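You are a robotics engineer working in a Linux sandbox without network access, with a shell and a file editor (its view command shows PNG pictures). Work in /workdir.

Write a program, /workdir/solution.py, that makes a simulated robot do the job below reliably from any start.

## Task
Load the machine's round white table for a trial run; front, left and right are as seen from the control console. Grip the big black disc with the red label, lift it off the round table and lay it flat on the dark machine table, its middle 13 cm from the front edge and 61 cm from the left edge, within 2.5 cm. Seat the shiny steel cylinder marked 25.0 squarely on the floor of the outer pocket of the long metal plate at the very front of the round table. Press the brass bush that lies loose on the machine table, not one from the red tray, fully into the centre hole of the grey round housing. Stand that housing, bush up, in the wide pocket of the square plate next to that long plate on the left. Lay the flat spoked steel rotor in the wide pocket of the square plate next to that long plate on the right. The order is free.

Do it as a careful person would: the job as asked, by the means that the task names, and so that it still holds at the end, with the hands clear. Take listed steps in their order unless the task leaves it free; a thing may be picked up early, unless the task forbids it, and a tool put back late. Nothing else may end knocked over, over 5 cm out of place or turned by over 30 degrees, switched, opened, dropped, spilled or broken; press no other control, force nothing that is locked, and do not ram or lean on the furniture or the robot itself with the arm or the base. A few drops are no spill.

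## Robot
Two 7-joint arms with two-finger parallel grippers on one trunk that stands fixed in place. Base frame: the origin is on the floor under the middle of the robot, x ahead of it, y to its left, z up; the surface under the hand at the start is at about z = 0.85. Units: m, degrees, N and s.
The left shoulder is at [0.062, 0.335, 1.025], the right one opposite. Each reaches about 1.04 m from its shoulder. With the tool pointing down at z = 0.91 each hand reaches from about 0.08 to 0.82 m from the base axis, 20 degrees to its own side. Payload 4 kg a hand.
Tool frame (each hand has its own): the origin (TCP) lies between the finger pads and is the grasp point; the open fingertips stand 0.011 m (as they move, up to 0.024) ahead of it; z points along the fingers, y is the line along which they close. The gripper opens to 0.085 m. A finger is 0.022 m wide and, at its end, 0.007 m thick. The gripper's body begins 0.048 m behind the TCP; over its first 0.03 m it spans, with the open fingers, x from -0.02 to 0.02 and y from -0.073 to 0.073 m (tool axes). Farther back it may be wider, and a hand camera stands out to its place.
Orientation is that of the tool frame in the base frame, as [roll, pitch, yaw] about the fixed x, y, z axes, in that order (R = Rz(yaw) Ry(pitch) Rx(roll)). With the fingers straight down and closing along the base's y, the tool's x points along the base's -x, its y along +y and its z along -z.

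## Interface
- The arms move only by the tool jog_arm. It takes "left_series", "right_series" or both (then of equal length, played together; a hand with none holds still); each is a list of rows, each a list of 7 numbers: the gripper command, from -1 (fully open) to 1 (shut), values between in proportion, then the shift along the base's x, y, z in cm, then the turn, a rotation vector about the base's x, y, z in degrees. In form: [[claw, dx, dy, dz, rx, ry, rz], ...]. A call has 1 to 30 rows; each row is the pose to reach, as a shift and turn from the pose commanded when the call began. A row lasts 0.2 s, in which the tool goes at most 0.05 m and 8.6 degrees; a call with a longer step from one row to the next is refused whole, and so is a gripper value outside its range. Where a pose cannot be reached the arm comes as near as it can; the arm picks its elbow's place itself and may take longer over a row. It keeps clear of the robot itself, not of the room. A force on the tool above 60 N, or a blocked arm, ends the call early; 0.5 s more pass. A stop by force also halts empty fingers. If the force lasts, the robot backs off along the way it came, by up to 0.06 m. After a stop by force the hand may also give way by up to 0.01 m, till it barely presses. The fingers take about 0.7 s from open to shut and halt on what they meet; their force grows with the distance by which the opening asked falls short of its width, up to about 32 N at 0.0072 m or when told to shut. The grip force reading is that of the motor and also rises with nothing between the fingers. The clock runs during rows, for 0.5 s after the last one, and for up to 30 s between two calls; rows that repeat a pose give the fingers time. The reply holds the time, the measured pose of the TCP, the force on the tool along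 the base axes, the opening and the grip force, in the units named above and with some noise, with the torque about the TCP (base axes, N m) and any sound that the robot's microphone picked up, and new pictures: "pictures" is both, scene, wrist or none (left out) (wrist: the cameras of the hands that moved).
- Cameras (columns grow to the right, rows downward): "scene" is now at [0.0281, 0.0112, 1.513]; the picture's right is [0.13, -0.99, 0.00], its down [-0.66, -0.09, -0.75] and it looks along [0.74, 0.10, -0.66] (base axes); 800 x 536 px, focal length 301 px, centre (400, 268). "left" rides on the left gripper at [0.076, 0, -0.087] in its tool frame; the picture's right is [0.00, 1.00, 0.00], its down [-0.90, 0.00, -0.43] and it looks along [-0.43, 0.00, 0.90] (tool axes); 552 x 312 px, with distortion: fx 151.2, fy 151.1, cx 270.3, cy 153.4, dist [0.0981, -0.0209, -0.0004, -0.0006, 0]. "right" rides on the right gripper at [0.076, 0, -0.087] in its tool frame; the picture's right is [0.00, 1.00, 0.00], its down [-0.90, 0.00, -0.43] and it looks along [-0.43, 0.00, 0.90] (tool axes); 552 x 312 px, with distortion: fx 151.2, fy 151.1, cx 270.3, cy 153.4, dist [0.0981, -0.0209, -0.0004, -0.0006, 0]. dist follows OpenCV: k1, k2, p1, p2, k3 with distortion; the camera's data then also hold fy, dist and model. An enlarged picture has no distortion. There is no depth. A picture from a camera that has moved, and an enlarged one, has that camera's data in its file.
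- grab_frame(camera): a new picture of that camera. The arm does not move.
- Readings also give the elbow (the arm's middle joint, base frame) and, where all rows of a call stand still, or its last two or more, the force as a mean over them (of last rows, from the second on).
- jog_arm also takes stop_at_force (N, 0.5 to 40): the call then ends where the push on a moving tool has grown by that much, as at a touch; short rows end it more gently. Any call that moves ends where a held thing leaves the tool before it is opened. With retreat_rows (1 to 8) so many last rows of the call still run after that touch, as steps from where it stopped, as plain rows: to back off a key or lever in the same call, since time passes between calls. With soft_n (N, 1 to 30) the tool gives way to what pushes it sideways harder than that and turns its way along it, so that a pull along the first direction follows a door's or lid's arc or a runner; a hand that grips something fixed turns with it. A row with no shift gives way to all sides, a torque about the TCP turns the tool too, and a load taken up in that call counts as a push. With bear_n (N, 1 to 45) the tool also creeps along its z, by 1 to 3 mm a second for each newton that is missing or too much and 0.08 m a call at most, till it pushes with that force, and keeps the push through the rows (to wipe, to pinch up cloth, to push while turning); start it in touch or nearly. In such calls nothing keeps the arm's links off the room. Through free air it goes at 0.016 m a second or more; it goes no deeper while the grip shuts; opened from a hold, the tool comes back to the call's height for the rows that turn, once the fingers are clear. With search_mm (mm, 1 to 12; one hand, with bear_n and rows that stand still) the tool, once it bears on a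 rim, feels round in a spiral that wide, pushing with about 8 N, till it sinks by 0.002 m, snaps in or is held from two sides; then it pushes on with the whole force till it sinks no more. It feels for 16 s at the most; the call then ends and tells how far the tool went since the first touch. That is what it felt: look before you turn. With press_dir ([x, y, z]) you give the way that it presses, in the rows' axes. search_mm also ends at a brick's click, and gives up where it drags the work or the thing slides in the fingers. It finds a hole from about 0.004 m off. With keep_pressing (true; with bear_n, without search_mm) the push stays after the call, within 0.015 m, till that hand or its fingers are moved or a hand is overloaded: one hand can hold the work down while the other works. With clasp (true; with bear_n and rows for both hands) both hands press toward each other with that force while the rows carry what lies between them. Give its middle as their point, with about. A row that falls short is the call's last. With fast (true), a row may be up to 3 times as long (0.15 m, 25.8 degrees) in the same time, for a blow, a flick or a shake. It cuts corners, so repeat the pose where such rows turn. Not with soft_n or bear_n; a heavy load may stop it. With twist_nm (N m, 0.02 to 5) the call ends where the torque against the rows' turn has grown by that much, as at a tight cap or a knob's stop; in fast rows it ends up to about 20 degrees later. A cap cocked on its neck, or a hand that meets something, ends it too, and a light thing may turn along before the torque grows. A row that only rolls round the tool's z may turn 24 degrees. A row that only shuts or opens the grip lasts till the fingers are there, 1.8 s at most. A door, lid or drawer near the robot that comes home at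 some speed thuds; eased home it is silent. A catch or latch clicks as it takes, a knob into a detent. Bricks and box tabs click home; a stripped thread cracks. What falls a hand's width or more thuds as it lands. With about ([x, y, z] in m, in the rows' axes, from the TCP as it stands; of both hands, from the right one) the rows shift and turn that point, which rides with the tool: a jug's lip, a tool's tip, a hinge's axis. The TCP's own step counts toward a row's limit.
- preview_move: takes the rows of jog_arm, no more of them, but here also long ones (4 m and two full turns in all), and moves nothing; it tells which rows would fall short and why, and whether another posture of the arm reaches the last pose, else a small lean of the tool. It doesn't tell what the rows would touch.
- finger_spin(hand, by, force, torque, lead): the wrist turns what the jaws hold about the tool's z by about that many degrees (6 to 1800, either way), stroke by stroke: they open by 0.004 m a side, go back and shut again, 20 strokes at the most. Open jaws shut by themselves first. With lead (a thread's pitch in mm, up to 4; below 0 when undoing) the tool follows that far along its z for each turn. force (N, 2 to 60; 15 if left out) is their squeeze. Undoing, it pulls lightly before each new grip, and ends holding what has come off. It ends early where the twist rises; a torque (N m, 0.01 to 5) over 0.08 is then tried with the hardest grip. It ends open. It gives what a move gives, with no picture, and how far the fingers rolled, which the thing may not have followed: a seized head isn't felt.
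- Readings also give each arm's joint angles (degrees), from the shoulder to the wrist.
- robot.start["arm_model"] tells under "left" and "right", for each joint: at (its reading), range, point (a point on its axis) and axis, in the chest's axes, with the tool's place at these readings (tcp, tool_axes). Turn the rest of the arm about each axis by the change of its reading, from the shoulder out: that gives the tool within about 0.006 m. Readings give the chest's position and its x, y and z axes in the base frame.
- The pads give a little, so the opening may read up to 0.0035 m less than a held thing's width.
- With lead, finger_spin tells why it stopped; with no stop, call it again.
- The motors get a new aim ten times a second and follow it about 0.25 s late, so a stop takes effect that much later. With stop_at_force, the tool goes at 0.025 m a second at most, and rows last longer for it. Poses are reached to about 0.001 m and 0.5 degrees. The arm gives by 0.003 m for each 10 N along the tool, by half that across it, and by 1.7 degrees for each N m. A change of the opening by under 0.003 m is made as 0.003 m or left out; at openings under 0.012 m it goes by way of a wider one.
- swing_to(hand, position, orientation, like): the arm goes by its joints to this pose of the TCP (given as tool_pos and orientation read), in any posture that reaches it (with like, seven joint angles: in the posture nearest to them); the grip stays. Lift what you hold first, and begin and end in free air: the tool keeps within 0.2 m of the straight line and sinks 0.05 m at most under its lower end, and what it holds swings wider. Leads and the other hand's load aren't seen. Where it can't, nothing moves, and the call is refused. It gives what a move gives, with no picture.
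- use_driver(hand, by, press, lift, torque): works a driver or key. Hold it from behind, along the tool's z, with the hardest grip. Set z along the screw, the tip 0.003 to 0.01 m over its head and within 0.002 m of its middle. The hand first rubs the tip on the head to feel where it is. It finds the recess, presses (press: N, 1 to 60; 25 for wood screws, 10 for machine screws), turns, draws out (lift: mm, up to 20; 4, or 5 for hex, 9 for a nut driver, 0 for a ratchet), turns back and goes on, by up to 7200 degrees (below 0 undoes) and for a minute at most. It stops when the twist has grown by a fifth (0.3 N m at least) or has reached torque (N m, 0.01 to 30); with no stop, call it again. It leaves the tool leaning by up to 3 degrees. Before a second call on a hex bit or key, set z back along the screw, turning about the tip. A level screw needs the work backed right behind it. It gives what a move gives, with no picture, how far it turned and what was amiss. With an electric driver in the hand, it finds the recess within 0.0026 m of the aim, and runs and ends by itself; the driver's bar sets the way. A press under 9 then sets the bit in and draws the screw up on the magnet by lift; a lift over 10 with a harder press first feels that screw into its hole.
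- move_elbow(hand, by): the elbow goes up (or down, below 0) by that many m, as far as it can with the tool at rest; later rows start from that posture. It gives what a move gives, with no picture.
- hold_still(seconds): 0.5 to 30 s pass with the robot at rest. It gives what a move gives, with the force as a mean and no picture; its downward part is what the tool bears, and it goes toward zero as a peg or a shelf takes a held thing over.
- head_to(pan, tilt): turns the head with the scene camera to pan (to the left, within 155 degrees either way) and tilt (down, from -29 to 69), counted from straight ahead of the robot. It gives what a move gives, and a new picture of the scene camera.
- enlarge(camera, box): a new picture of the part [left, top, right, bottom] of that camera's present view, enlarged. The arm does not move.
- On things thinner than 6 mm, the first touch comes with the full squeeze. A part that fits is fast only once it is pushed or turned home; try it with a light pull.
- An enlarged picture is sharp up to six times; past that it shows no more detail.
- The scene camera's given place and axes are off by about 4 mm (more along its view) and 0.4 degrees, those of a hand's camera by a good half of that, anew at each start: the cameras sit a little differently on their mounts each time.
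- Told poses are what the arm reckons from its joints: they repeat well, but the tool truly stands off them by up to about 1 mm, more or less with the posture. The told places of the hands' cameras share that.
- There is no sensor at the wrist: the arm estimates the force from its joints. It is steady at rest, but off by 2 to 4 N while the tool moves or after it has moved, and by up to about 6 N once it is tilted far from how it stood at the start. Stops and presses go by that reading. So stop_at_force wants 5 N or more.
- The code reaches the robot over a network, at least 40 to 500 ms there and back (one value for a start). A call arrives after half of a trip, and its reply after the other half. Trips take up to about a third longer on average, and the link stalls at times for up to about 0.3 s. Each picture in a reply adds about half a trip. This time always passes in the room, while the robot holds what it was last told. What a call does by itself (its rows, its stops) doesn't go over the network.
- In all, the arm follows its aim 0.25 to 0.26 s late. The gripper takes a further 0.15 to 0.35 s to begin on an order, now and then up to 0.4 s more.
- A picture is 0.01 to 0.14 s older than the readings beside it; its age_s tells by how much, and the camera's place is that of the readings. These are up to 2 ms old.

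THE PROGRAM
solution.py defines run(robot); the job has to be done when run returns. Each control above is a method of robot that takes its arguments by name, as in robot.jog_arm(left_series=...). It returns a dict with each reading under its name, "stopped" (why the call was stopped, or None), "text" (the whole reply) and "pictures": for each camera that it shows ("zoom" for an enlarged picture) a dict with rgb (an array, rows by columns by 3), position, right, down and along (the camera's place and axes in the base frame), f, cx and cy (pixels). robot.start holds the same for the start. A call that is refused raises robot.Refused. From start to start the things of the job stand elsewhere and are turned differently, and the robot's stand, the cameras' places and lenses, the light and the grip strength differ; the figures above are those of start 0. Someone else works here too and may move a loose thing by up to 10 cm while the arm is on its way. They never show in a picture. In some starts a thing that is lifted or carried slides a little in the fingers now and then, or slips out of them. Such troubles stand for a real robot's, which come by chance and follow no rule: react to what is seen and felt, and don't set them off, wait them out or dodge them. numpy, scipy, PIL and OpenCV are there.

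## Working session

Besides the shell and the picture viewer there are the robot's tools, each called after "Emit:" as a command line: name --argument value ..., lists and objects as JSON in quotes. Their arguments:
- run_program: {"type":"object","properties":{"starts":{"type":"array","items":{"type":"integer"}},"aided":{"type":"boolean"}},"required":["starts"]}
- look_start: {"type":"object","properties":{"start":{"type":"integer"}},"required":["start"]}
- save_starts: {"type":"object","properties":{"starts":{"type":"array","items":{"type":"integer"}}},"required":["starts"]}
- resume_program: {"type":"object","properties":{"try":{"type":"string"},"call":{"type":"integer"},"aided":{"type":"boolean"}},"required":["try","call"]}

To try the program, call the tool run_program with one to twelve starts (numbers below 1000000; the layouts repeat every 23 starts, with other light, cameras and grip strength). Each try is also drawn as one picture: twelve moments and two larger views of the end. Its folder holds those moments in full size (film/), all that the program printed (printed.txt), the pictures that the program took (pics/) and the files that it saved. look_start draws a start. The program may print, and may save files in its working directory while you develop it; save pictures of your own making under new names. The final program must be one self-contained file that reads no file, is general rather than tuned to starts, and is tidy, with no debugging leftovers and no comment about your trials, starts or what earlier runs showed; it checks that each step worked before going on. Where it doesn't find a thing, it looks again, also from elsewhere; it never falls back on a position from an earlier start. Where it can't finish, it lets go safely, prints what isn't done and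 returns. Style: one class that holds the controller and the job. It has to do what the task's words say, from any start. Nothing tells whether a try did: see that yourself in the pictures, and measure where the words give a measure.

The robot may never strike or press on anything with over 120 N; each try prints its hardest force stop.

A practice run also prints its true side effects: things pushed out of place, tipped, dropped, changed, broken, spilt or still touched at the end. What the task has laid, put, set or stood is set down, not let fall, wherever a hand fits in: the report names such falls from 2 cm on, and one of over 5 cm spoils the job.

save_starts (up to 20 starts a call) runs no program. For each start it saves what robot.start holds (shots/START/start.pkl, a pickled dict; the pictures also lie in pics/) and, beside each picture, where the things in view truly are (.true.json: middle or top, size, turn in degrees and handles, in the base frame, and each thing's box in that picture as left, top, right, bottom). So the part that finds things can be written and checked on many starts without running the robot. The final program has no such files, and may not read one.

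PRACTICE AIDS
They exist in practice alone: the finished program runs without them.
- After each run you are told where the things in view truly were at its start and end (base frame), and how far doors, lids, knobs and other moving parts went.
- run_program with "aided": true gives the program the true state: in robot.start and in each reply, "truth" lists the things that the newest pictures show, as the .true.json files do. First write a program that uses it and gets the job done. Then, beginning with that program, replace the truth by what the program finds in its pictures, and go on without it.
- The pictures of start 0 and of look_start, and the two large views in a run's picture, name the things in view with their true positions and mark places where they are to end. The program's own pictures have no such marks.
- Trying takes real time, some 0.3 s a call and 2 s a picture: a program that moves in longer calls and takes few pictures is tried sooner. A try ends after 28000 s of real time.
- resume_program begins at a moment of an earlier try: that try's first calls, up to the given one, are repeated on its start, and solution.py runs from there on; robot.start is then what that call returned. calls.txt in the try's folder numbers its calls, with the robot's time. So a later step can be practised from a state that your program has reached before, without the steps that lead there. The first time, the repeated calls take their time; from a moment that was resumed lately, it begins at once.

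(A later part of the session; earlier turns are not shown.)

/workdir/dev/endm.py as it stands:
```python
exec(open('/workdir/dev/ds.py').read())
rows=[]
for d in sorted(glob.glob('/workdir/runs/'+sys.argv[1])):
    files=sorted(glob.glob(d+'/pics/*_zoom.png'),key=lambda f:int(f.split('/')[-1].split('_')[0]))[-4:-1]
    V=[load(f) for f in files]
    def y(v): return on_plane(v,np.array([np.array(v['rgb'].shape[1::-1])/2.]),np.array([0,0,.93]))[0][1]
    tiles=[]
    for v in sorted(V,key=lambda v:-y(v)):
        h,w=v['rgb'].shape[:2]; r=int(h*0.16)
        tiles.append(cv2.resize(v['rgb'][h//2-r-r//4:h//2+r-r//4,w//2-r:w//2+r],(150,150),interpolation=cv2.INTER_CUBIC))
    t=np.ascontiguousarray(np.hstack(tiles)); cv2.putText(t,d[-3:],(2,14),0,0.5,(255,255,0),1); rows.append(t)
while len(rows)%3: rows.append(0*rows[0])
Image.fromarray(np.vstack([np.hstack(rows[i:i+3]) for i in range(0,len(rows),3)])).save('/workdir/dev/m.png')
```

Emit:
run_program --starts '[212,213,214,215,216,217,218,219,220,221,222,225]'

```text
start 212: the program ran to its end; ended at 501 s after 249 calls; force stops 0; side effects: none; picture: runs/034_start212/film.png
truly, at the start (base frame, m): disc middle [0.68, -0.135, 0.967], turned -90.0 degrees; machine table front top [0.298, -0.14, 0.85], turned -90.0 degrees; setting master middle [0.309, 0.011, 0.862], turned 145.0 degrees; first housing nest top [0.632, -0.1, 0.93], turned 180.0 degrees; tall housing middle [0.254, -0.166, 0.865], turned -133.0 degrees; sixth wide nest top [0.66, 0.038, 0.929], turned 150.0 degrees; rotor middle [0.204, -0.553, 0.856], turned 143.0 degrees; first wide nest top [0.66, -0.239, 0.929], turned -150.0 degrees; index button middle [0.506, -0.3, 0.911], slid to -0.0 (shut 0.0, open 0.005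); ram button middle [0.506, -0.355, 0.911], slid to -0.0 (shut 0.0, open 0.005); brass bush middle [0.35, -0.24, 0.856], turned -90.0 degrees; gauge button middle [0.506, -0.41, 0.911], slid to -0.0 (shut 0.0, open 0.005); cycle button middle [0.506, -0.465, 0.911], slid to -0.0 (shut 0.0, open 0.005); reset button middle [0.506, -0.52, 0.911], slid to -0.0 (shut 0.0, open 0.005); housing middle [0.766, 0.132, 0.943], turned -52.0 degrees; emergency stop middle [0.506, -0.585, 0.932], slid to 0.0 (shut 0.0, open 0.008)
truly, at the end (base frame, m): disc middle [0.301, 0.161, 0.878], turned -90.0 degrees; machine table front top [0.298, -0.14, 0.85], turned -90.0 degrees; setting master middle [0.632, -0.1, 0.942], turned 143.0 degrees; first housing nest top [0.632, -0.1, 0.93], turned 180.0 degrees; tall housing middle [0.66, 0.037, 0.944], turned -77.0 degrees; sixth wide nest top [0.66, 0.038, 0.929], turned 150.0 degrees; rotor middle [0.658, -0.239, 0.935], turned 160.0 degrees; first wide nest top [0.66, -0.239, 0.929], turned -150.0 degrees; emergency stop middle [0.506, -0.585, 0.932], slid to 0.0 (shut 0.0, open 0.008); lamp switch middle [0.506, -0.66, 0.916], turned to 90.0 degrees (shut 0.0, open 90.0); reset button middle [0.506, -0.52, 0.911], slid to -0.0 (shut 0.0, open 0.005); housing middle [0.485, 0.584, 0.867], turned -6.0 degrees; cycle button middle [0.506, -0.465, 0.911], slid to -0.0 (shut 0.0, open 0.005); housing middle [0.485, 0.645, 0.867], turned -43.0 degrees; brass bush middle [0.468, 0.499, 0.86], turned -90.0 degrees; housing middle [0.485, 0.706, 0.867], turned -80.0 degrees
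truly, parts that move: index button slides from 0 (shut) to 5 (open) mm: -0 at the start, -0 to -0 on the way, -0 at the end; ram button slides from 0 (shut) to 5 (open) mm: -0 at the start, -0 to -0 on the way, -0 at the end; gauge button slides from 0 (shut) to 5 (open) mm: -0 at the start, -0 to -0 on the way, -0 at the end; cycle button slides from 0 (shut) to 5 (open) mm: -0 at the start, -0 to -0 on the way, -0 at the end; reset button slides from 0 (shut) to 5 (open) mm: -0 at the start, -0 to -0 on the way, -0 at the end; emergency stop slides from 0 (shut) to 8 (open) mm: 0 at the start, 0 to 0 on the way, 0 at the end; lamp switch turns from 0 (shut) to 90 (open) degrees: 90 at the start, 90 to 90 on the way, 90 at the end; near box flap turns from 0 (shut) to 175 (open) degrees: 158.1 at the start, 158.1 to 158.1 on the way, 158.1 at the end
While trying to measure the machine: the housing is no longer in its place.
While trying to put the rotor into its pocket: the rotor slipped out of the fingers.

start 213: the program ran to its end; ended at 563 s after 258 calls; force stops 0; side effects: none; picture: runs/034_start213/film.png
truly, at the start (base frame, m): disc middle [0.73, -0.085, 0.967], turned -90.0 degrees; machine table front top [0.348, -0.09, 0.85], turned -90.0 degrees; setting master middle [0.257, -0.2, 0.862], turned -101.0 degrees; first housing nest top [0.682, -0.05, 0.93], turned 180.0 degrees; tall housing middle [0.432, -0.047, 0.865], turned -114.0 degrees; sixth wide nest top [0.71, 0.088, 0.929], turned 150.0 degrees; rotor middle [0.455, -0.438, 0.856], turned 152.0 degrees; first wide nest top [0.71, -0.189, 0.929], turned -150.0 degrees; index button middle [0.556, -0.25, 0.911], slid to -0.0 (shut 0.0, open 0.005);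 brass bush middle [0.4, -0.19, 0.856], turned -90.0 degrees; ram button middle [0.556, -0.305, 0.911], slid to -0.0 (shut 0.0, open 0.005); gauge button middle [0.556, -0.36, 0.911], slid to -0.0 (shut 0.0, open 0.005); cycle button middle [0.556, -0.415, 0.911], slid to -0.0 (shut 0.0, open 0.005); reset button middle [0.556, -0.47, 0.911], slid to -0.0 (shut 0.0, open 0.005); emergency stop middle [0.556, -0.535, 0.932], slid to 0.0 (shut 0.0, open 0.008); housing middle [0.816, 0.182, 0.943], turned -52.0 degrees
truly, at the end (base frame, m): disc middle [0.352, 0.207, 0.878], turned -94.0 degrees; machine table front top [0.348, -0.09, 0.85], turned -90.0 degrees; setting master middle [0.682, -0.05, 0.942], turned -90.0 degrees; first housing nest top [0.682, -0.05, 0.93], turned 180.0 degrees; tall housing middle [0.709, 0.089, 0.944], turned -118.0 degrees; sixth wide nest top [0.71, 0.088, 0.929], turned 150.0 degrees; rotor middle [0.711, -0.188, 0.935], turned 178.0 degrees; first wide nest top [0.71, -0.189, 0.929], turned -150.0 degrees; emergency stop middle [0.556, -0.535, 0.932], slid to 0.0 (shut 0.0, open 0.008); lamp switch middle [0.556, -0.61, 0.916], turned to 90.0 degrees (shut 0.0, open 90.0); brass bush middle [0.518, 0.549, 0.86], turned -90.0 degrees; housing middle [0.535, 0.634, 0.867], turned -6.0 degrees; brass bush middle [0.518, 0.515, 0.86], turned -90.0 degrees; reset button middle [0.556, -0.47, 0.911], slid to -0.0 (shut 0.0, open 0.005); housing middle [0.535, 0.695, 0.867], turned -43.0 degrees; brass bush middle [0.518, 0.481, 0.86], turned -90.0 degrees
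truly, parts that move: index button slides from 0 (shut) to 5 (open) mm: -0 at the start, -0 to -0 on the way, -0 at the end; ram button slides from 0 (shut) to 5 (open) mm: -0 at the start, -0 to -0 on the way, -0 at the end; gauge button slides from 0 (shut) to 5 (open) mm: -0 at the start, -0 to -0 on the way, -0 at the end; cycle button slides from 0 (shut) to 5 (open) mm: -0 at the start, -0 to -0 on the way, -0 at the end; reset button slides from 0 (shut) to 5 (open) mm: -0 at the start, -0 to -0 on the way, -0 at the end; emergency stop slides from 0 (shut) to 8 (open) mm: 0 at the start, 0 to 0 on the way, 0 at the end; lamp switch turns from 0 (shut) to 90 (open) degrees: 90 at the start, 90 to 90 on the way, 90 at the end; near box flap turns from 0 (shut) to 175 (open) degrees: 158.1 at the start, 158.1 to 158.1 on the way, 158.1 at the end
While trying to put the cylinder into its pocket: the cylinder does not go in.

start 214: the program ran to its end; ended at 467 s after 253 calls; force stops 0; side effects: none; picture: runs/034_start214/film.png
truly, at the start (base frame, m): disc middle [0.73, -0.035, 0.967], turned -90.0 degrees; machine table front top [0.348, -0.04, 0.85], turned -90.0 degrees; setting master middle [0.4, 0.094, 0.862], turned 151.0 degrees; first housing nest top [0.682, 0.0, 0.93], turned 180.0 degrees; tall housing middle [0.291, -0.012, 0.865], turned -104.0 degrees; sixth wide nest top [0.71, 0.138, 0.929], turned 150.0 degrees; rotor middle [0.323, -0.162, 0.856], turned 78.0 degrees; first wide nest top [0.71, -0.139, 0.929], turned -150.0 degrees; index button middle [0.556, -0.2, 0.911], slid to -0.0 (shut 0.0, open 0.005); ram button middle [0.556, -0.255, 0.911], slid to -0.0 (shut 0.0, open 0.005); brass bush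 middle [0.4, -0.14, 0.856], turned -90.0 degrees; gauge button middle [0.556, -0.31, 0.911], slid to -0.0 (shut 0.0, open 0.005); cycle button middle [0.556, -0.365, 0.911], slid to -0.0 (shut 0.0, open 0.005); reset button middle [0.556, -0.42, 0.911], slid to -0.0 (shut 0.0, open 0.005); emergency stop middle [0.556, -0.485, 0.932], slid to 0.0 (shut 0.0, open 0.008); reject pot middle [0.712, -0.369, 0.885], turned -90.0 degrees
truly, at the end (base frame, m): disc middle [0.35, 0.259, 0.878], turned -90.0 degrees; machine table front top [0.348, -0.04, 0.85], turned -90.0 degrees; setting master middle [0.682, 0.0, 0.942], turned -158.0 degrees; first housing nest top [0.682, 0.0, 0.93], turned 180.0 degrees; tall housing middle [0.709, 0.139, 0.944], turned -109.0 degrees; sixth wide nest top [0.71, 0.138, 0.929], turned 150.0 degrees; rotor middle [0.708, -0.14, 0.935], turned 110.0 degrees; first wide nest top [0.71, -0.139, 0.929], turned -150.0 degrees; lamp switch middle [0.556, -0.56, 0.916], turned to 90.0 degrees (shut 0.0, open 90.0); emergency stop middle [0.556, -0.485, 0.932], slid to 0.0 (shut 0.0, open 0.008); brass bush middle [0.518, 0.599, 0.86], turned -90.0 degrees; brass bush middle [0.518, 0.565, 0.86], turned -90.0 degrees; brass bush middle [0.518, 0.531, 0.86], turned -90.0 degrees; housing middle [0.535, 0.684, 0.867], turned -6.0 degrees; brass bush middle [0.558, 0.599, 0.86], turned -90.0 degrees; brass bush middle [0.558, 0.565, 0.86], turned -90.0 degrees
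truly, parts that move: index button slides from 0 (shut) to 5 (open) mm: -0 at the start, -0 to -0 on the way, -0 at the end; ram button slides from 0 (shut) to 5 (open) mm: -0 at the start, -0 to -0 on the way, -0 at the end; gauge button slides from 0 (shut) to 5 (open) mm: -0 at the start, -0 to -0 on the way, -0 at the end; cycle button slides from 0 (shut) to 5 (open) mm: -0 at the start, -0 to -0 on the way, -0 at the end; reset button slides from 0 (shut) to 5 (open) mm: -0 at the start, -0 to -0 on the way, -0 at the end; emergency stop slides from 0 (shut) to 8 (open) mm: 0 at the start, 0 to 0 on the way, 0 at the end; lamp switch turns from 0 (shut) to 90 (open) degrees: 90 at the start, 90 to 90 on the way, 90 at the end; near box flap turns from 0 (shut) to 175 (open) degrees: 158.1 at the start, 158.1 to 158.1 on the way, 158.1 at the end
While trying to put the rotor into its pocket: the rotor slipped out of the fingers.
While trying to put the rotor into its pocket: the rotor slipped out of the fingers.

start 215: the program ran to its end; ended at 581 s after 314 calls; force stops 0; side effects: none; picture: runs/034_start215/film.png
truly, at the start (base frame, m): disc middle [0.68, -0.135, 0.967], turned -90.0 degrees; machine table front top [0.298, -0.14, 0.85], turned -90.0 degrees; setting master middle [0.229, -0.205, 0.862], turned 172.0 degrees; first housing nest top [0.632, -0.1, 0.93], turned 180.0 degrees; tall housing middle [0.385, -0.075, 0.865], turned -129.0 degrees; sixth wide nest top [0.66, 0.038, 0.929], turned 150.0 degrees; rotor middle [0.322, -0.155, 0.856], turned 93.0 degrees; first wide nest top [0.66, -0.239, 0.929], turned -150.0 degrees; brass bush middle [0.35, -0.24, 0.856], turned -90.0 degrees; index button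 middle [0.506, -0.3, 0.911], slid to -0.0 (shut 0.0, open 0.005); ram button middle [0.506, -0.355, 0.911], slid to -0.0 (shut 0.0, open 0.005); gauge button middle [0.506, -0.41, 0.911], slid to -0.0 (shut 0.0, open 0.005); cycle button middle [0.506, -0.465, 0.911], slid to -0.0 (shut 0.0, open 0.005)
truly, at the end (base frame, m): disc middle [0.301, 0.158, 0.878], turned -90.0 degrees; machine table front top [0.298, -0.14, 0.85], turned -90.0 degrees; setting master middle [0.632, -0.1, 0.942], turned 172.0 degrees; first housing nest top [0.632, -0.1, 0.93], turned 180.0 degrees; tall housing middle [0.66, 0.038, 0.944], turned -64.0 degrees; sixth wide nest top [0.66, 0.038, 0.929], turned 150.0 degrees; rotor middle [0.66, -0.239, 0.935], turned 132.0 degrees; first wide nest top [0.66, -0.239, 0.929], turned -150.0 degrees; emergency stop middle [0.506, -0.585, 0.932], slid to 0.0 (shut 0.0, open 0.008); lamp switch middle [0.506, -0.66, 0.916], turned to 90.0 degrees (shut 0.0, open 90.0); reset button middle [0.506, -0.52, 0.911], slid to -0.0 (shut 0.0, open 0.005); housing middle [0.485, 0.584, 0.867], turned -6.0 degrees; cycle button middle [0.506, -0.465, 0.911], slid to -0.0 (shut 0.0, open 0.005); housing middle [0.485, 0.645, 0.867], turned -43.0 degrees; brass bush middle [0.468, 0.499, 0.86], turned -90.0 degrees; housing middle [0.485, 0.706, 0.867], turned -80.0 degrees
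truly, parts that move: index button slides from 0 (shut) to 5 (open) mm: -0 at the start, -0 to -0 on the way, -0 at the end; ram button slides from 0 (shut) to 5 (open) mm: -0 at the start, -0 to -0 on the way, -0 at the end; gauge button slides from 0 (shut) to 5 (open) mm: -0 at the start, -0 to -0 on the way, -0 at the end; cycle button slides from 0 (shut) to 5 (open) mm: -0 at the start, -0 to -0 on the way, -0 at the end; emergency stop slides from 0 (shut) to 8 (open) mm: 0 at the start, 0 to 0 on the way, 0 at the end; lamp switch turns from 0 (shut) to 90 (open) degrees: 90 at the start, 90 to 90 on the way, 90 at the end; reset button slides from 0 (shut) to 5 (open) mm: -0 at the start, -0 to -0 on the way, -0 at the end; near box flap turns from 0 (shut) to 175 (open) degrees: 158.1 at the start, 158.1 to 158.1 on the way, 158.1 at the end
While trying to put the bushed housing into its pocket: the bushed housing slipped out of the fingers.
While trying to put the cylinder into its pocket: the cylinder slipped out of the fingers.

start 216: the program ran to its end; ended at 401 s after 210 calls; force stops 0; side effects: none; picture: runs/034_start216/film.png
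truly, at the start (base frame, m): disc middle [0.73, -0.135, 0.967], turned -90.0 degrees; machine table front top [0.348, -0.14, 0.85], turned -90.0 degrees; setting master middle [0.345, 0.019, 0.862], turned -107.0 degrees; first housing nest top [0.682, -0.1, 0.93], turned 180.0 degrees; tall housing middle [0.44, -0.105, 0.865], turned 85.0 degrees; sixth wide nest top [0.71, 0.039, 0.929], turned 150.0 degrees; rotor middle [0.286, -0.328, 0.856], turned -44.0 degrees; first wide nest top [0.71, -0.238, 0.929], turned -150.0 degrees; brass bush middle [0.4, -0.24, 0.856], turned -90.0 degrees; index button middle [0.556, -0.3, 0.911], slid to -0.0 (shut 0.0, open 0.005); ram button middle [0.556, -0.355, 0.911], slid to -0.0 (shut 0.0, open 0.005); gauge button middle [0.556, -0.41, 0.911], slid to -0.0 (shut 0.0, open 0.005); cycle button middle [0.556, -0.465, 0.911], slid to -0.0 (shut 0.0, open 0.005); reset button middle [0.556, -0.52, 0.911], slid to -0.0 (shut 0.0, open 0.005); housing middle [0.816, 0.132, 0.943], turned -52.0 degrees; emergency stop middle [0.556, -0.585, 0.932], slid to 0.0 (shut 0.0, open 0.008)
truly, at the end (base frame, m): disc middle [0.352, 0.16, 0.878], turned -90.0 degrees; machine table front top [0.348, -0.14, 0.85], turned -90.0 degrees; setting master middle [0.682, -0.1, 0.942], turned -85.0 degrees; first housing nest top [0.682, -0.1, 0.93], turned 180.0 degrees; tall housing middle [0.709, 0.039, 0.944], turned 77.0 degrees; sixth wide nest top [0.71, 0.039, 0.929], turned 150.0 degrees; rotor middle [0.709, -0.238, 0.935], turned -26.0 degrees; first wide nest top [0.71, -0.238, 0.929], turned -150.0 degrees; emergency stop middle [0.556, -0.585, 0.932], slid to 0.0 (shut 0.0, open 0.008); lamp switch middle [0.556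, -0.66, 0.916], turned to 90.0 degrees (shut 0.0, open 90.0); reset button middle [0.556, -0.52, 0.911], slid to -0.0 (shut 0.0, open 0.005); housing middle [0.535, 0.584, 0.867], turned -6.0 degrees; housing middle [0.535, 0.645, 0.867], turned -43.0 degrees; cycle button middle [0.556, -0.465, 0.911], slid to -0.0 (shut 0.0, open 0.005); brass bush middle [0.518, 0.499, 0.86], turned -90.0 degrees; housing middle [0.535, 0.706, 0.867], turned -80.0 degrees
truly, parts that move: index button slides from 0 (shut) to 5 (open) mm: -0 at the start, -0 to -0 on the way, -0 at the end; ram button slides from 0 (shut) to 5 (open) mm: -0 at the start, -0 to -0 on the way, -0 at the end; gauge button slides from 0 (shut) to 5 (open) mm: -0 at the start, -0 to -0 on the way, -0 at the end; cycle button slides from 0 (shut) to 5 (open) mm: -0 at the start, -0 to -0 on the way, -0 at the end; reset button slides from 0 (shut) to 5 (open) mm: -0 at the start, -0 to -0 on the way, -0 at the end; emergency stop slides from 0 (shut) to 8 (open) mm: 0 at the start, 0 to 0 on the way, 0 at the end; lamp switch turns from 0 (shut) to 90 (open) degrees: 90 at the start, 90 to 90 on the way, 90 at the end; near box flap turns from 0 (shut) to 175 (open) degrees: 158.1 at the start, 158.1 to 158.1 on the way, 158.1 at the end

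start 217: the program ran to its end; ended at 434 s after 208 calls; force stops 0; side effects: none; picture: runs/034_start217/film.png
truly, at the start (base frame, m): disc middle [0.73, -0.085, 0.967], turned -90.0 degrees; machine table front top [0.348, -0.09, 0.85], turned -90.0 degrees; setting master middle [0.399, -0.113, 0.862], turned 150.0 degrees; first housing nest top [0.682, -0.05, 0.93], turned 180.0 degrees; tall housing middle [0.313, -0.065, 0.865], turned 166.0 degrees; sixth wide nest top [0.71, 0.088, 0.929], turned 150.0 degrees; rotor middle [0.416, -0.353, 0.856], turned -104.0 degrees; first wide nest top [0.71, -0.189, 0.929], turned -150.0 degrees; index button middle [0.556, -0.25, 0.911], slid to -0.0 (shut 0.0, open 0.005); ram button middle [0.556, -0.305, 0.911], slid to -0.0 (shut 0.0, open 0.005); brass bush middle [0.4, -0.19, 0.856], turned -90.0 degrees; gauge button middle [0.556, -0.36, 0.911], slid to -0.0 (shut 0.0, open 0.005); cycle button middle [0.556, -0.415, 0.911], slid to -0.0 (shut 0.0, open 0.005); reset button middle [0.556, -0.47, 0.911], slid to -0.0 (shut 0.0, open 0.005); emergency stop middle [0.556, -0.535, 0.932], slid to 0.0 (shut 0.0, open 0.008)
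truly, at the end (base frame, m): disc middle [0.351, 0.21, 0.878], turned -91.0 degrees; machine table front top [0.348, -0.09, 0.85], turned -90.0 degrees; setting master middle [0.682, -0.05, 0.942], turned 148.0 degrees; first housing nest top [0.682, -0.05, 0.93], turned 180.0 degrees; tall housing middle [0.71, 0.088, 0.944], turned 165.0 degrees; sixth wide nest top [0.71, 0.088, 0.929], turned 150.0 degrees; rotor middle [0.711, -0.189, 0.935], turned -71.0 degrees; first wide nest top [0.71, -0.189, 0.929], turned -150.0 degrees; emergency stop middle [0.556, -0.535, 0.932], slid to 0.0 (shut 0.0, open 0.008); lamp switch middle [0.556, -0.61, 0.916], turned to 90.0 degrees (shut 0.0, open 90.0); brass bush middle [0.518, 0.549, 0.86], turned -90.0 degrees; housing middle [0.535, 0.634, 0.867], turned -6.0 degrees; reset button middle [0.556, -0.47, 0.911], slid to -0.0 (shut 0.0, open 0.005); brass bush middle [0.518, 0.515, 0.86], turned -90.0 degrees; housing middle [0.535, 0.695, 0.867], turned -43.0 degrees; brass bush middle [0.518, 0.481, 0.86], turned -90.0 degrees
truly, parts that move: index button slides from 0 (shut) to 5 (open) mm: -0 at the start, -0 to -0 on the way, -0 at the end; ram button slides from 0 (shut) to 5 (open) mm: -0 at the start, -0 to -0 on the way, -0 at the end; gauge button slides from 0 (shut) to 5 (open) mm: -0 at the start, -0 to -0 on the way, -0 at the end; cycle button slides from 0 (shut) to 5 (open) mm: -0 at the start, -0 to -0 on the way, -0 at the end; reset button slides from 0 (shut) to 5 (open) mm: -0 at the start, -0 to -0 on the way, -0 at the end; emergency stop slides from 0 (shut) to 8 (open) mm: 0 at the start, 0 to 0 on the way, 0 at the end; lamp switch turns from 0 (shut) to 90 (open) degrees: 90 at the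 start, 90 to 90 on the way, 90 at the end; near box flap turns from 0 (shut) to 175 (open) degrees: 158.1 at the start, 158.1 to 158.1 on the way, 158.1 at the end

start 218: the program ran to its end; ended at 418 s after 206 calls; force stops 0; side effects: none; picture: runs/034_start218/film.png
truly, at the start (base frame, m): disc middle [0.73, -0.035, 0.967], turned -90.0 degrees; machine table front top [0.348, -0.04, 0.85], turned -90.0 degrees; setting master middle [0.412, -0.031, 0.862], turned -15.0 degrees; first housing nest top [0.682, 0.0, 0.93], turned 180.0 degrees; tall housing middle [0.373, 0.044, 0.865], turned 177.0 degrees; sixth wide nest top [0.71, 0.138, 0.929], turned 150.0 degrees; rotor middle [0.258, -0.114, 0.856], turned 4.0 degrees; first wide nest top [0.71, -0.139, 0.929], turned -150.0 degrees; index button middle [0.556, -0.2, 0.911], slid to -0.0 (shut 0.0, open 0.005); ram button middle [0.556, -0.255, 0.911], slid to -0.0 (shut 0.0, open 0.005); gauge button middle [0.556, -0.31, 0.911], slid to -0.0 (shut 0.0, open 0.005); brass bush middle [0.4, -0.14, 0.856], turned -90.0 degrees; cycle button middle [0.556, -0.365, 0.911], slid to -0.0 (shut 0.0, open 0.005); reset button middle [0.556, -0.42, 0.911], slid to -0.0 (shut 0.0, open 0.005); emergency stop middle [0.556, -0.485, 0.932], slid to 0.0 (shut 0.0, open 0.008); housing middle [0.816, 0.232, 0.943], turned -52.0 degrees
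truly, at the end (base frame, m): disc middle [0.352, 0.259, 0.878], turned -90.0 degrees; machine table front top [0.348, -0.04, 0.85], turned -90.0 degrees; setting master middle [0.682, 0.0, 0.942], turned 37.0 degrees; first housing nest top [0.682, 0.0, 0.93], turned 180.0 degrees; tall housing middle [0.71, 0.138, 0.944], turned 174.0 degrees; sixth wide nest top [0.71, 0.138, 0.929], turned 150.0 degrees; rotor middle [0.709, -0.138, 0.935], turned 35.0 degrees; first wide nest top [0.71, -0.139, 0.929], turned -150.0 degrees; lamp switch middle [0.556, -0.56, 0.916], turned to 90.0 degrees (shut 0.0, open 90.0); emergency stop middle [0.556, -0.485, 0.932], slid to 0.0 (shut 0.0, open 0.008); brass bush middle [0.518, 0.599, 0.86], turned -90.0 degrees; brass bush middle [0.518, 0.565, 0.86], turned -90.0 degrees; brass bush middle [0.518, 0.531, 0.86], turned -90.0 degrees; housing middle [0.535, 0.684, 0.867], turned -6.0 degrees; brass bush middle [0.558, 0.599, 0.86], turned -90.0 degrees; brass bush middle [0.558, 0.565, 0.86], turned -90.0 degrees
truly, parts that move: index button slides from 0 (shut) to 5 (open) mm: -0 at the start, -0 to -0 on the way, -0 at the end; ram button slides from 0 (shut) to 5 (open) mm: -0 at the start, -0 to -0 on the way, -0 at the end; gauge button slides from 0 (shut) to 5 (open) mm: -0 at the start, -0 to -0 on the way, -0 at the end; cycle button slides from 0 (shut) to 5 (open) mm: -0 at the start, -0 to -0 on the way, -0 at the end; reset button slides from 0 (shut) to 5 (open) mm: -0 at the start, -0 to -0 on the way, -0 at the end; emergency stop slides from 0 (shut) to 8 (open) mm: 0 at the start, 0 to 0 on the way, 0 at the end; lamp switch turns from 0 (shut) to 90 (open) degrees: 90 at the start, 90 to 90 on the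 way, 90 at the end; near box flap turns from 0 (shut) to 175 (open) degrees: 158.1 at the start, 158.1 to 158.1 on the way, 158.1 at the end

start 219: the program ran to its end; ended at 500 s after 250 calls; force stops 0; side effects: none; picture: runs/034_start219/film.png
truly, at the start (base frame, m): disc middle [0.73, -0.085, 0.967], turned -90.0 degrees; machine table front top [0.348, -0.09, 0.85], turned -90.0 degrees; setting master middle [0.294, -0.069, 0.862], turned -99.0 degrees; first housing nest top [0.682, -0.05, 0.93], turned 180.0 degrees; tall housing middle [0.403, -0.031, 0.865], turned 105.0 degrees; sixth wide nest top [0.71, 0.088, 0.929], turned 150.0 degrees; rotor middle [0.446, -0.443, 0.856], turned 176.0 degrees; first wide nest top [0.71, -0.189, 0.929], turned -150.0 degrees; index button middle [0.556, -0.25, 0.911], slid to -0.0 (shut 0.0, open 0.005); brass bush middle [0.4, -0.19, 0.856], turned -90.0 degrees; ram button middle [0.556, -0.305, 0.911], slid to -0.0 (shut 0.0, open 0.005); gauge button middle [0.556, -0.36, 0.911], slid to -0.0 (shut 0.0, open 0.005); cycle button middle [0.556, -0.415, 0.911], slid to -0.0 (shut 0.0, open 0.005); reset button middle [0.556, -0.47, 0.911], slid to -0.0 (shut 0.0, open 0.005); emergency stop middle [0.556, -0.535, 0.932], slid to 0.0 (shut 0.0, open 0.008); reject pot middle [0.712, -0.419, 0.885], turned -90.0 degrees
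truly, at the end (base frame, m): disc middle [0.348, 0.209, 0.878], turned -91.0 degrees; machine table front top [0.348, -0.09, 0.85], turned -90.0 degrees; setting master middle [0.682, -0.05, 0.942], turned -110.0 degrees; first housing nest top [0.682, -0.05, 0.93], turned 180.0 degrees; tall housing middle [0.71, 0.088, 0.944], turned 90.0 degrees; sixth wide nest top [0.71, 0.088, 0.929], turned 150.0 degrees; rotor middle [0.71, -0.189, 0.935], turned -155.0 degrees; first wide nest top [0.71, -0.189, 0.929], turned -150.0 degrees; emergency stop middle [0.556, -0.535, 0.932], slid to 0.0 (shut 0.0, open 0.008); lamp switch middle [0.556, -0.61, 0.916], turned to 90.0 degrees (shut 0.0, open 90.0); brass bush middle [0.518, 0.549, 0.86], turned -90.0 degrees; housing middle [0.535, 0.634, 0.867], turned -6.0 degrees; reset button middle [0.556, -0.47, 0.911], slid to -0.0 (shut 0.0, open 0.005); brass bush middle [0.518, 0.515, 0.86], turned -90.0 degrees; housing middle [0.535, 0.695, 0.867], turned -43.0 degrees; brass bush middle [0.518, 0.481, 0.86], turned -90.0 degrees
truly, parts that move: index button slides from 0 (shut) to 5 (open) mm: -0 at the start, -0 to -0 on the way, -0 at the end; ram button slides from 0 (shut) to 5 (open) mm: -0 at the start, -0 to -0 on the way, -0 at the end; gauge button slides from 0 (shut) to 5 (open) mm: -0 at the start, -0 to -0 on the way, -0 at the end; cycle button slides from 0 (shut) to 5 (open) mm: -0 at the start, -0 to -0 on the way, -0 at the end; reset button slides from 0 (shut) to 5 (open) mm: -0 at the start, -0 to -0 on the way, -0 at the end; emergency stop slides from 0 (shut) to 8 (open) mm: 0 at the start, 0 to 0 on the way, 0 at the end; lamp switch turns from 0 (shut) to 90 (open) degrees: 90 at the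 start, 90 to 90 on the way, 90 at the end; near box flap turns from 0 (shut) to 175 (open) degrees: 158.1 at the start, 158.1 to 158.1 on the way, 158.1 at the end
While trying to put the cylinder into its pocket: the cylinder slipped out of the fingers.
While trying to put the cylinder into its pocket: the cylinder slipped out of the fingers.

start 220: the program ran to its end; ended at 461 s after 205 calls; force stops 0; side effects: none; picture: runs/034_start220/film.png
truly, at the start (base frame, m): disc middle [0.78, -0.085, 0.967], turned -90.0 degrees; machine table front top [0.398, -0.09, 0.85], turned -90.0 degrees; setting master middle [0.392, -0.181, 0.862], turned -9.0 degrees; first housing nest top [0.732, -0.05, 0.93], turned 180.0 degrees; tall housing middle [0.377, -0.096, 0.865], turned 131.0 degrees; sixth wide nest top [0.76, 0.089, 0.929], turned 150.0 degrees; rotor middle [0.332, -0.261, 0.856], turned 101.0 degrees; first wide nest top [0.76, -0.188, 0.929], turned -150.0 degrees; ram button middle [0.606, -0.305, 0.911], slid to -0.0 (shut 0.0, open 0.005); gauge button middle [0.606, -0.36, 0.911], slid to -0.0 (shut 0.0, open 0.005); index button middle [0.606, -0.25, 0.911], slid to -0.0 (shut 0.0, open 0.005); cycle button middle [0.606, -0.415, 0.911], slid to -0.0 (shut 0.0, open 0.005); brass bush middle [0.45, -0.19, 0.856], turned -90.0 degrees; reset button middle [0.606, -0.47, 0.911], slid to -0.0 (shut 0.0, open 0.005); emergency stop middle [0.606, -0.535, 0.932], slid to 0.0 (shut 0.0, open 0.008); lamp switch middle [0.606, -0.61, 0.916], turned to 90.0 degrees (shut 0.0, open 90.0)
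truly, at the end (base frame, m): disc middle [0.403, 0.211, 0.878], turned -90.0 degrees; machine table front top [0.398, -0.09, 0.85], turned -90.0 degrees; setting master middle [0.732, -0.05, 0.942], turned 42.0 degrees; first housing nest top [0.732, -0.05, 0.93], turned 180.0 degrees; tall housing middle [0.76, 0.087, 0.944], turned 127.0 degrees; sixth wide nest top [0.76, 0.089, 0.929], turned 150.0 degrees; rotor middle [0.761, -0.188, 0.935], turned 106.0 degrees; first wide nest top [0.76, -0.188, 0.929], turned -150.0 degrees; emergency stop middle [0.606, -0.535, 0.932], slid to 0.0 (shut 0.0, open 0.008); lamp switch middle [0.606, -0.61, 0.916], turned to 90.0 degrees (shut 0.0, open 90.0); brass bush middle [0.568, 0.549, 0.86], turned -90.0 degrees; housing middle [0.585, 0.634, 0.867], turned -6.0 degrees; brass bush middle [0.568, 0.515, 0.86], turned -90.0 degrees; reset button middle [0.606, -0.47, 0.911], slid to -0.0 (shut 0.0, open 0.005); brass bush middle [0.568, 0.481, 0.86], turned -90.0 degrees; housing middle [0.585, 0.695, 0.867], turned -43.0 degrees
truly, parts that move: ram button slides from 0 (shut) to 5 (open) mm: -0 at the start, -0 to -0 on the way, -0 at the end; gauge button slides from 0 (shut) to 5 (open) mm: -0 at the start, -0 to -0 on the way, -0 at the end; index button slides from 0 (shut) to 5 (open) mm: -0 at the start, -0 to -0 on the way, -0 at the end; cycle button slides from 0 (shut) to 5 (open) mm: -0 at the start, -0 to -0 on the way, -0 at the end; reset button slides from 0 (shut) to 5 (open) mm: -0 at the start, -0 to -0 on the way, -0 at the end; emergency stop slides from 0 (shut) to 8 (open) mm: 0 at the start, 0 to 0 on the way, 0 at the end; lamp switch turns from 0 (shut) to 90 (open) degrees: 90 at the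 start, 90 to 90 on the way, 90 at the end; near box flap turns from 0 (shut) to 175 (open) degrees: 158.1 at the start, 158.1 to 158.1 on the way, 158.1 at the end

start 221: the program ran to its end; ended at 430 s after 213 calls; force stops 0; side effects: none; picture: runs/034_start221/film.png
truly, at the start (base frame, m): disc middle [0.68, -0.135, 0.967], turned -90.0 degrees; machine table front top [0.298, -0.14, 0.85], turned -90.0 degrees; setting master middle [0.341, 0.024, 0.862], turned 130.0 degrees; first housing nest top [0.632, -0.1, 0.93], turned 180.0 degrees; tall housing middle [0.391, -0.073, 0.865], turned 158.0 degrees; sixth wide nest top [0.66, 0.038, 0.929], turned 150.0 degrees; rotor middle [0.219, -0.548, 0.856], turned 40.0 degrees; first wide nest top [0.66, -0.239, 0.929], turned -150.0 degrees; index button middle [0.506, -0.3, 0.911], slid to -0.0 (shut 0.0, open 0.005); ram button middle [0.506, -0.355, 0.911], slid to -0.0 (shut 0.0, open 0.005); brass bush middle [0.35, -0.24, 0.856], turned -90.0 degrees; gauge button middle [0.506, -0.41, 0.911], slid to -0.0 (shut 0.0, open 0.005); cycle button middle [0.506, -0.465, 0.911], slid to -0.0 (shut 0.0, open 0.005); reset button middle [0.506, -0.52, 0.911], slid to -0.0 (shut 0.0, open 0.005); emergency stop middle [0.506, -0.585, 0.932], slid to 0.0 (shut 0.0, open 0.008)
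truly, at the end (base frame, m): disc middle [0.301, 0.16, 0.878], turned -90.0 degrees; machine table front top [0.298, -0.14, 0.85], turned -90.0 degrees; setting master middle [0.632, -0.1, 0.942], turned 139.0 degrees; first housing nest top [0.632, -0.1, 0.93], turned 180.0 degrees; tall housing middle [0.659, 0.038, 0.944], turned -143.0 degrees; sixth wide nest top [0.66, 0.038, 0.929], turned 150.0 degrees; rotor middle [0.66, -0.24, 0.935], turned 70.0 degrees; first wide nest top [0.66, -0.239, 0.929], turned -150.0 degrees; emergency stop middle [0.506, -0.585, 0.932], slid to 0.0 (shut 0.0, open 0.008); lamp switch middle [0.506, -0.66, 0.916], turned to 90.0 degrees (shut 0.0, open 90.0); reset button middle [0.506, -0.52, 0.911], slid to -0.0 (shut 0.0, open 0.005); housing middle [0.485, 0.584, 0.867], turned -6.0 degrees; housing middle [0.485, 0.645, 0.867], turned -43.0 degrees; cycle button middle [0.506, -0.465, 0.911], slid to -0.0 (shut 0.0, open 0.005); brass bush middle [0.468, 0.499, 0.86], turned -90.0 degrees; housing middle [0.485, 0.706, 0.867], turned -80.0 degrees
truly, parts that move: index button slides from 0 (shut) to 5 (open) mm: -0 at the start, -0 to -0 on the way, -0 at the end; ram button slides from 0 (shut) to 5 (open) mm: -0 at the start, -0 to -0 on the way, -0 at the end; gauge button slides from 0 (shut) to 5 (open) mm: -0 at the start, -0 to -0 on the way, -0 at the end; cycle button slides from 0 (shut) to 5 (open) mm: -0 at the start, -0 to -0 on the way, -0 at the end; reset button slides from 0 (shut) to 5 (open) mm: -0 at the start, -0 to -0 on the way, -0 at the end; emergency stop slides from 0 (shut) to 8 (open) mm: 0 at the start, 0 to 0 on the way, 0 at the end; lamp switch turns from 0 (shut) to 90 (open) degrees: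 90 at the start, 90 to 90 on the way, 90 at the end; near box flap turns from 0 (shut) to 175 (open) degrees: 158.1 at the start, 158.1 to 158.1 on the way, 158.1 at the end

start 222: the program ran to its end; ended at 398 s after 208 calls; force stops 0; side effects: none; picture: runs/034_start222/film.png
truly, at the start (base frame, m): disc middle [0.73, -0.085, 0.967], turned -90.0 degrees; machine table front top [0.348, -0.09, 0.85], turned -90.0 degrees; setting master middle [0.395, -0.102, 0.862], turned 120.0 degrees; first housing nest top [0.682, -0.05, 0.93], turned 180.0 degrees; tall housing middle [0.322, -0.064, 0.865], turned 168.0 degrees; sixth wide nest top [0.71, 0.088, 0.929], turned 150.0 degrees; rotor middle [0.4, -0.448, 0.856], turned 5.0 degrees; first wide nest top [0.71, -0.189, 0.929], turned -150.0 degrees; index button middle [0.556, -0.25, 0.911], slid to -0.0 (shut 0.0, open 0.005); brass bush middle [0.4, -0.19, 0.856], turned -90.0 degrees; ram button middle [0.556, -0.305, 0.911], slid to -0.0 (shut 0.0, open 0.005); gauge button middle [0.556, -0.36, 0.911], slid to -0.0 (shut 0.0, open 0.005); cycle button middle [0.556, -0.415, 0.911], slid to -0.0 (shut 0.0, open 0.005); reset button middle [0.556, -0.47, 0.911], slid to -0.0 (shut 0.0, open 0.005); emergency stop middle [0.556, -0.535, 0.932], slid to 0.0 (shut 0.0, open 0.008); housing middle [0.816, 0.182, 0.943], turned -52.0 degrees
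truly, at the end (base frame, m): disc middle [0.349, 0.209, 0.878], turned -91.0 degrees; machine table front top [0.348, -0.09, 0.85], turned -90.0 degrees; setting master middle [0.682, -0.05, 0.942], turned 119.0 degrees; first housing nest top [0.682, -0.05, 0.93], turned 180.0 degrees; tall housing middle [0.71, 0.088, 0.944], turned 168.0 degrees; sixth wide nest top [0.71, 0.088, 0.929], turned 150.0 degrees; rotor middle [0.711, -0.189, 0.935], turned 36.0 degrees; first wide nest top [0.71, -0.189, 0.929], turned -150.0 degrees; emergency stop middle [0.556, -0.535, 0.932], slid to 0.0 (shut 0.0, open 0.008); lamp switch middle [0.556, -0.61, 0.916], turned to 90.0 degrees (shut 0.0, open 90.0); brass bush middle [0.518, 0.549, 0.86], turned -90.0 degrees; housing middle [0.535, 0.634, 0.867], turned -6.0 degrees; reset button middle [0.556, -0.47, 0.911], slid to -0.0 (shut 0.0, open 0.005); brass bush middle [0.518, 0.515, 0.86], turned -90.0 degrees; housing middle [0.535, 0.695, 0.867], turned -43.0 degrees; brass bush middle [0.518, 0.481, 0.86], turned -90.0 degrees
truly, parts that move: index button slides from 0 (shut) to 5 (open) mm: -0 at the start, -0 to -0 on the way, -0 at the end; ram button slides from 0 (shut) to 5 (open) mm: -0 at the start, -0 to -0 on the way, -0 at the end; gauge button slides from 0 (shut) to 5 (open) mm: -0 at the start, -0 to -0 on the way, -0 at the end; cycle button slides from 0 (shut) to 5 (open) mm: -0 at the start, -0 to -0 on the way, -0 at the end; reset button slides from 0 (shut) to 5 (open) mm: -0 at the start, -0 to -0 on the way, -0 at the end; emergency stop slides from 0 (shut) to 8 (open) mm: 0 at the start, 0 to 0 on the way, 0 at the end; lamp switch turns from 0 (shut) to 90 (open) degrees: 90 at the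 start, 90 to 90 on the way, 90 at the end; near box flap turns from 0 (shut) to 175 (open) degrees: 158.1 at the start, 158.1 to 158.1 on the way, 158.1 at the end

start 225: the program ran to its end; ended at 515 s after 247 calls; force stops 0; side effects: none; picture: runs/034_start225/film.png
truly, at the start (base frame, m): disc middle [0.73, -0.085, 0.967], turned -90.0 degrees; machine table front top [0.348, -0.09, 0.85], turned -90.0 degrees; setting master middle [0.261, -0.029, 0.862], turned 57.0 degrees; first housing nest top [0.682, -0.05, 0.93], turned 180.0 degrees; tall housing middle [0.458, -0.075, 0.865], turned -59.0 degrees; sixth wide nest top [0.71, 0.088, 0.929], turned 150.0 degrees; rotor middle [0.288, -0.183, 0.856], turned -161.0 degrees; first wide nest top [0.71, -0.189, 0.929], turned -150.0 degrees; brass bush middle [0.4, -0.19, 0.856], turned -90.0 degrees; index button middle [0.556, -0.25, 0.911], slid to -0.0 (shut 0.0, open 0.005); ram button middle [0.556, -0.305, 0.911], slid to -0.0 (shut 0.0, open 0.005); gauge button middle [0.556, -0.36, 0.911], slid to -0.0 (shut 0.0, open 0.005); cycle button middle [0.556, -0.415, 0.911], slid to -0.0 (shut 0.0, open 0.005)
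truly, at the end (base frame, m): disc middle [0.351, 0.209, 0.878], turned -91.0 degrees; machine table front top [0.348, -0.09, 0.85], turned -90.0 degrees; setting master middle [0.682, -0.05, 0.942], turned 53.0 degrees; first housing nest top [0.682, -0.05, 0.93], turned 180.0 degrees; tall housing middle [0.708, 0.088, 0.944], turned -68.0 degrees; sixth wide nest top [0.71, 0.088, 0.929], turned 150.0 degrees; rotor middle [0.71, -0.189, 0.935], turned -132.0 degrees; first wide nest top [0.71, -0.189, 0.929], turned -150.0 degrees; emergency stop middle [0.556, -0.535, 0.932], slid to 0.0 (shut 0.0, open 0.008); lamp switch middle [0.556, -0.61, 0.916], turned to 90.0 degrees (shut 0.0, open 90.0); brass bush middle [0.518, 0.549, 0.86], turned -90.0 degrees; housing middle [0.535, 0.634, 0.867], turned -6.0 degrees; reset button middle [0.556, -0.47, 0.911], slid to -0.0 (shut 0.0, open 0.005); brass bush middle [0.518, 0.515, 0.86], turned -90.0 degrees; housing middle [0.535, 0.695, 0.867], turned -43.0 degrees; brass bush middle [0.518, 0.481, 0.86], turned -90.0 degrees
truly, parts that move: index button slides from 0 (shut) to 5 (open) mm: -0 at the start, -0 to -0 on the way, -0 at the end; ram button slides from 0 (shut) to 5 (open) mm: -0 at the start, -0 to -0 on the way, -0 at the end; gauge button slides from 0 (shut) to 5 (open) mm: -0 at the start, -0 to -0 on the way, -0 at the end; cycle button slides from 0 (shut) to 5 (open) mm: -0 at the start, -0 to -0 on the way, -0 at the end; emergency stop slides from 0 (shut) to 8 (open) mm: 0 at the start, 0 to 0 on the way, 0 at the end; lamp switch turns from 0 (shut) to 90 (open) degrees: 90 at the start, 90 to 90 on the way, 90 at the end; reset button slides from 0 (shut) to 5 (open) mm: -0 at the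 start, -0 to -0 on the way, -0 at the end; near box flap turns from 0 (shut) to 175 (open) degrees: 158.1 at the start, 158.1 to 158.1 on the way, 158.1 at the end
While trying to put the cylinder into its pocket: the cylinder slipped out of the fingers.
```

```bash
cd /workdir && cmp solution.py dev/final_v2.py && echo same && cat dev/bd.py && python3 dev/bd.py '034*'; python3 dev/endm.py '034*'; ls runs | tail -30
```

```text
same
exec(open('/workdir/dev/ds.py').read())
RINGS['top']=[(3.8,29,0,1)]; RINGS['rim']=[(20.1,22.5,1,1),(23.4,22,0,1)]
for pat in sys.argv[1:]:
  for d in sorted(glob.glob('/workdir/runs/'+pat)):
    files=sorted(glob.glob(d+'/pics/*_zoom.png'),key=lambda f:int(f.split('/')[-1].split('_')[0]))[-6:]
    best=None
    for f in files:
        v=load(f)
        if v['position'][2]<1.3: continue
        c=on_plane(v,np.array([np.array(v['rgb'].shape[1::-1])/2.]),np.array([0,0,.929]))[0]
        foot,s=search(v,'bushed housing',c,0.02,0.5*MM)
        if best is None or s>best[0]: best=(s,foot,v)
    s,foot,v=best; a=fit_foot(v,'top',fit_foot(v,'top',foot)); b=fit_foot(v,'rim',fit_foot(v,'rim',foot))
    ray=a-v['position']; h=np.hypot(*ray[:2])
    print(d[-3:],'%.2f %+.2f'%(s,(a-b)[:2]@ray[:2]/h*(-ray[2]/h)*1000),end=' | ')
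  print()
212 0.76 +0.40 | 213 0.76 +0.80 | 214 0.78 +0.67 | 215 0.77 +0.24 | 216 0.74 +0.69 | 217 0.74 +0.72 | 218 0.71 +0.68 | 219 0.66 +0.24 | 220 0.68 +0.36 | 221 0.79 +0.73 | 222 0.77 +0.72 | 225 0.76 +0.70 | 
029_start202
029_start203
029_start204
029_start205
029_start206
029_start207
029_start208
029_start209
029_start210
029_start211
030_start202
030_start205
031_start118
031_start202
032_start118
032_start202
033_start118
033_start202
034_start212
034_start213
034_start214
034_start215
034_start216
034_start217
034_start218
034_start219
034_start220
034_start221
034_start222
034_start225
```

View /workdir/dev/m.png

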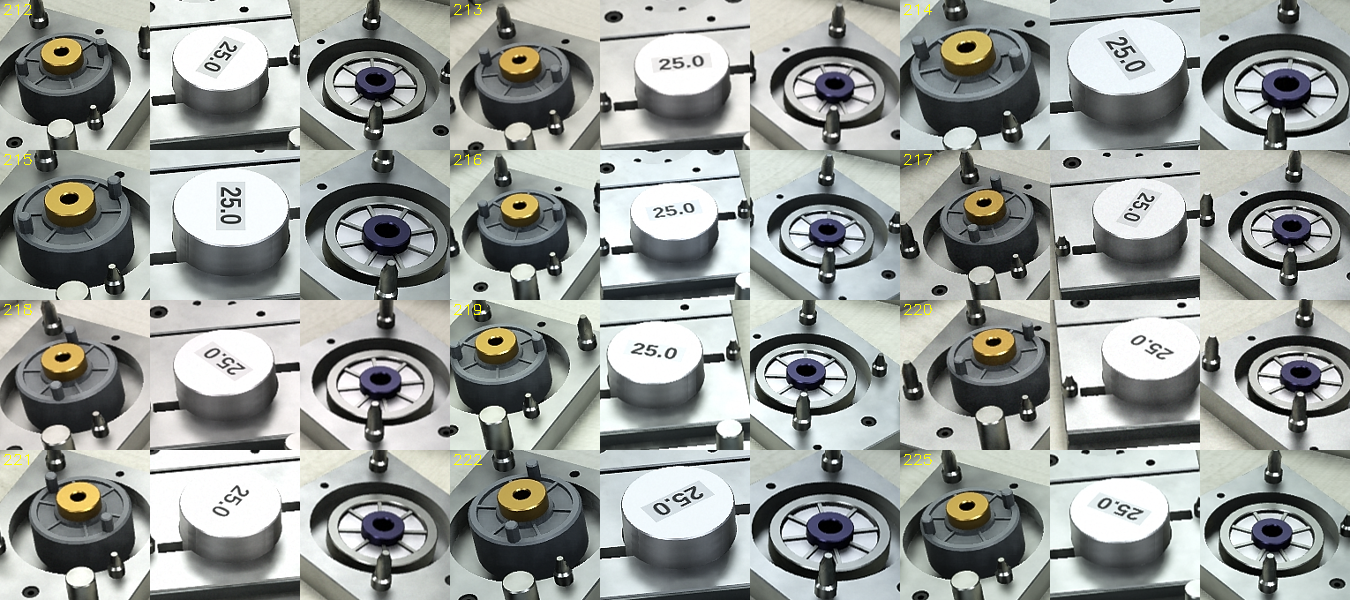

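```bash
cd /workdir && for d in runs/034*; do echo "== $d"; cat $d/printed.txt; done; ls runs/034_start212; wc -l solution.py; grep -nE "truth|open\(|imwrite|pickle|\.save\(" solution.py
```

```text
== runs/034_start212
While trying to measure the machine: the housing is no longer in its place.
While trying to put the rotor into its pocket: the rotor slipped out of the fingers.
== runs/034_start213
While trying to put the cylinder into its pocket: the cylinder does not go in.
== runs/034_start214
While trying to put the rotor into its pocket: the rotor slipped out of the fingers.
While trying to put the rotor into its pocket: the rotor slipped out of the fingers.
== runs/034_start215
While trying to put the bushed housing into its pocket: the bushed housing slipped out of the fingers.
While trying to put the cylinder into its pocket: the cylinder slipped out of the fingers.
== runs/034_start216
== runs/034_start217
== runs/034_start218
== runs/034_start219
While trying to put the cylinder into its pocket: the cylinder slipped out of the fingers.
While trying to put the cylinder into its pocket: the cylinder slipped out of the fingers.
== runs/034_start220
== runs/034_start221
== runs/034_start222
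== runs/034_start225
While trying to put the cylinder into its pocket: the cylinder slipped out of the fingers.
calls.txt
film
film.png
pics
printed.txt
solution.py
1288 solution.py
```

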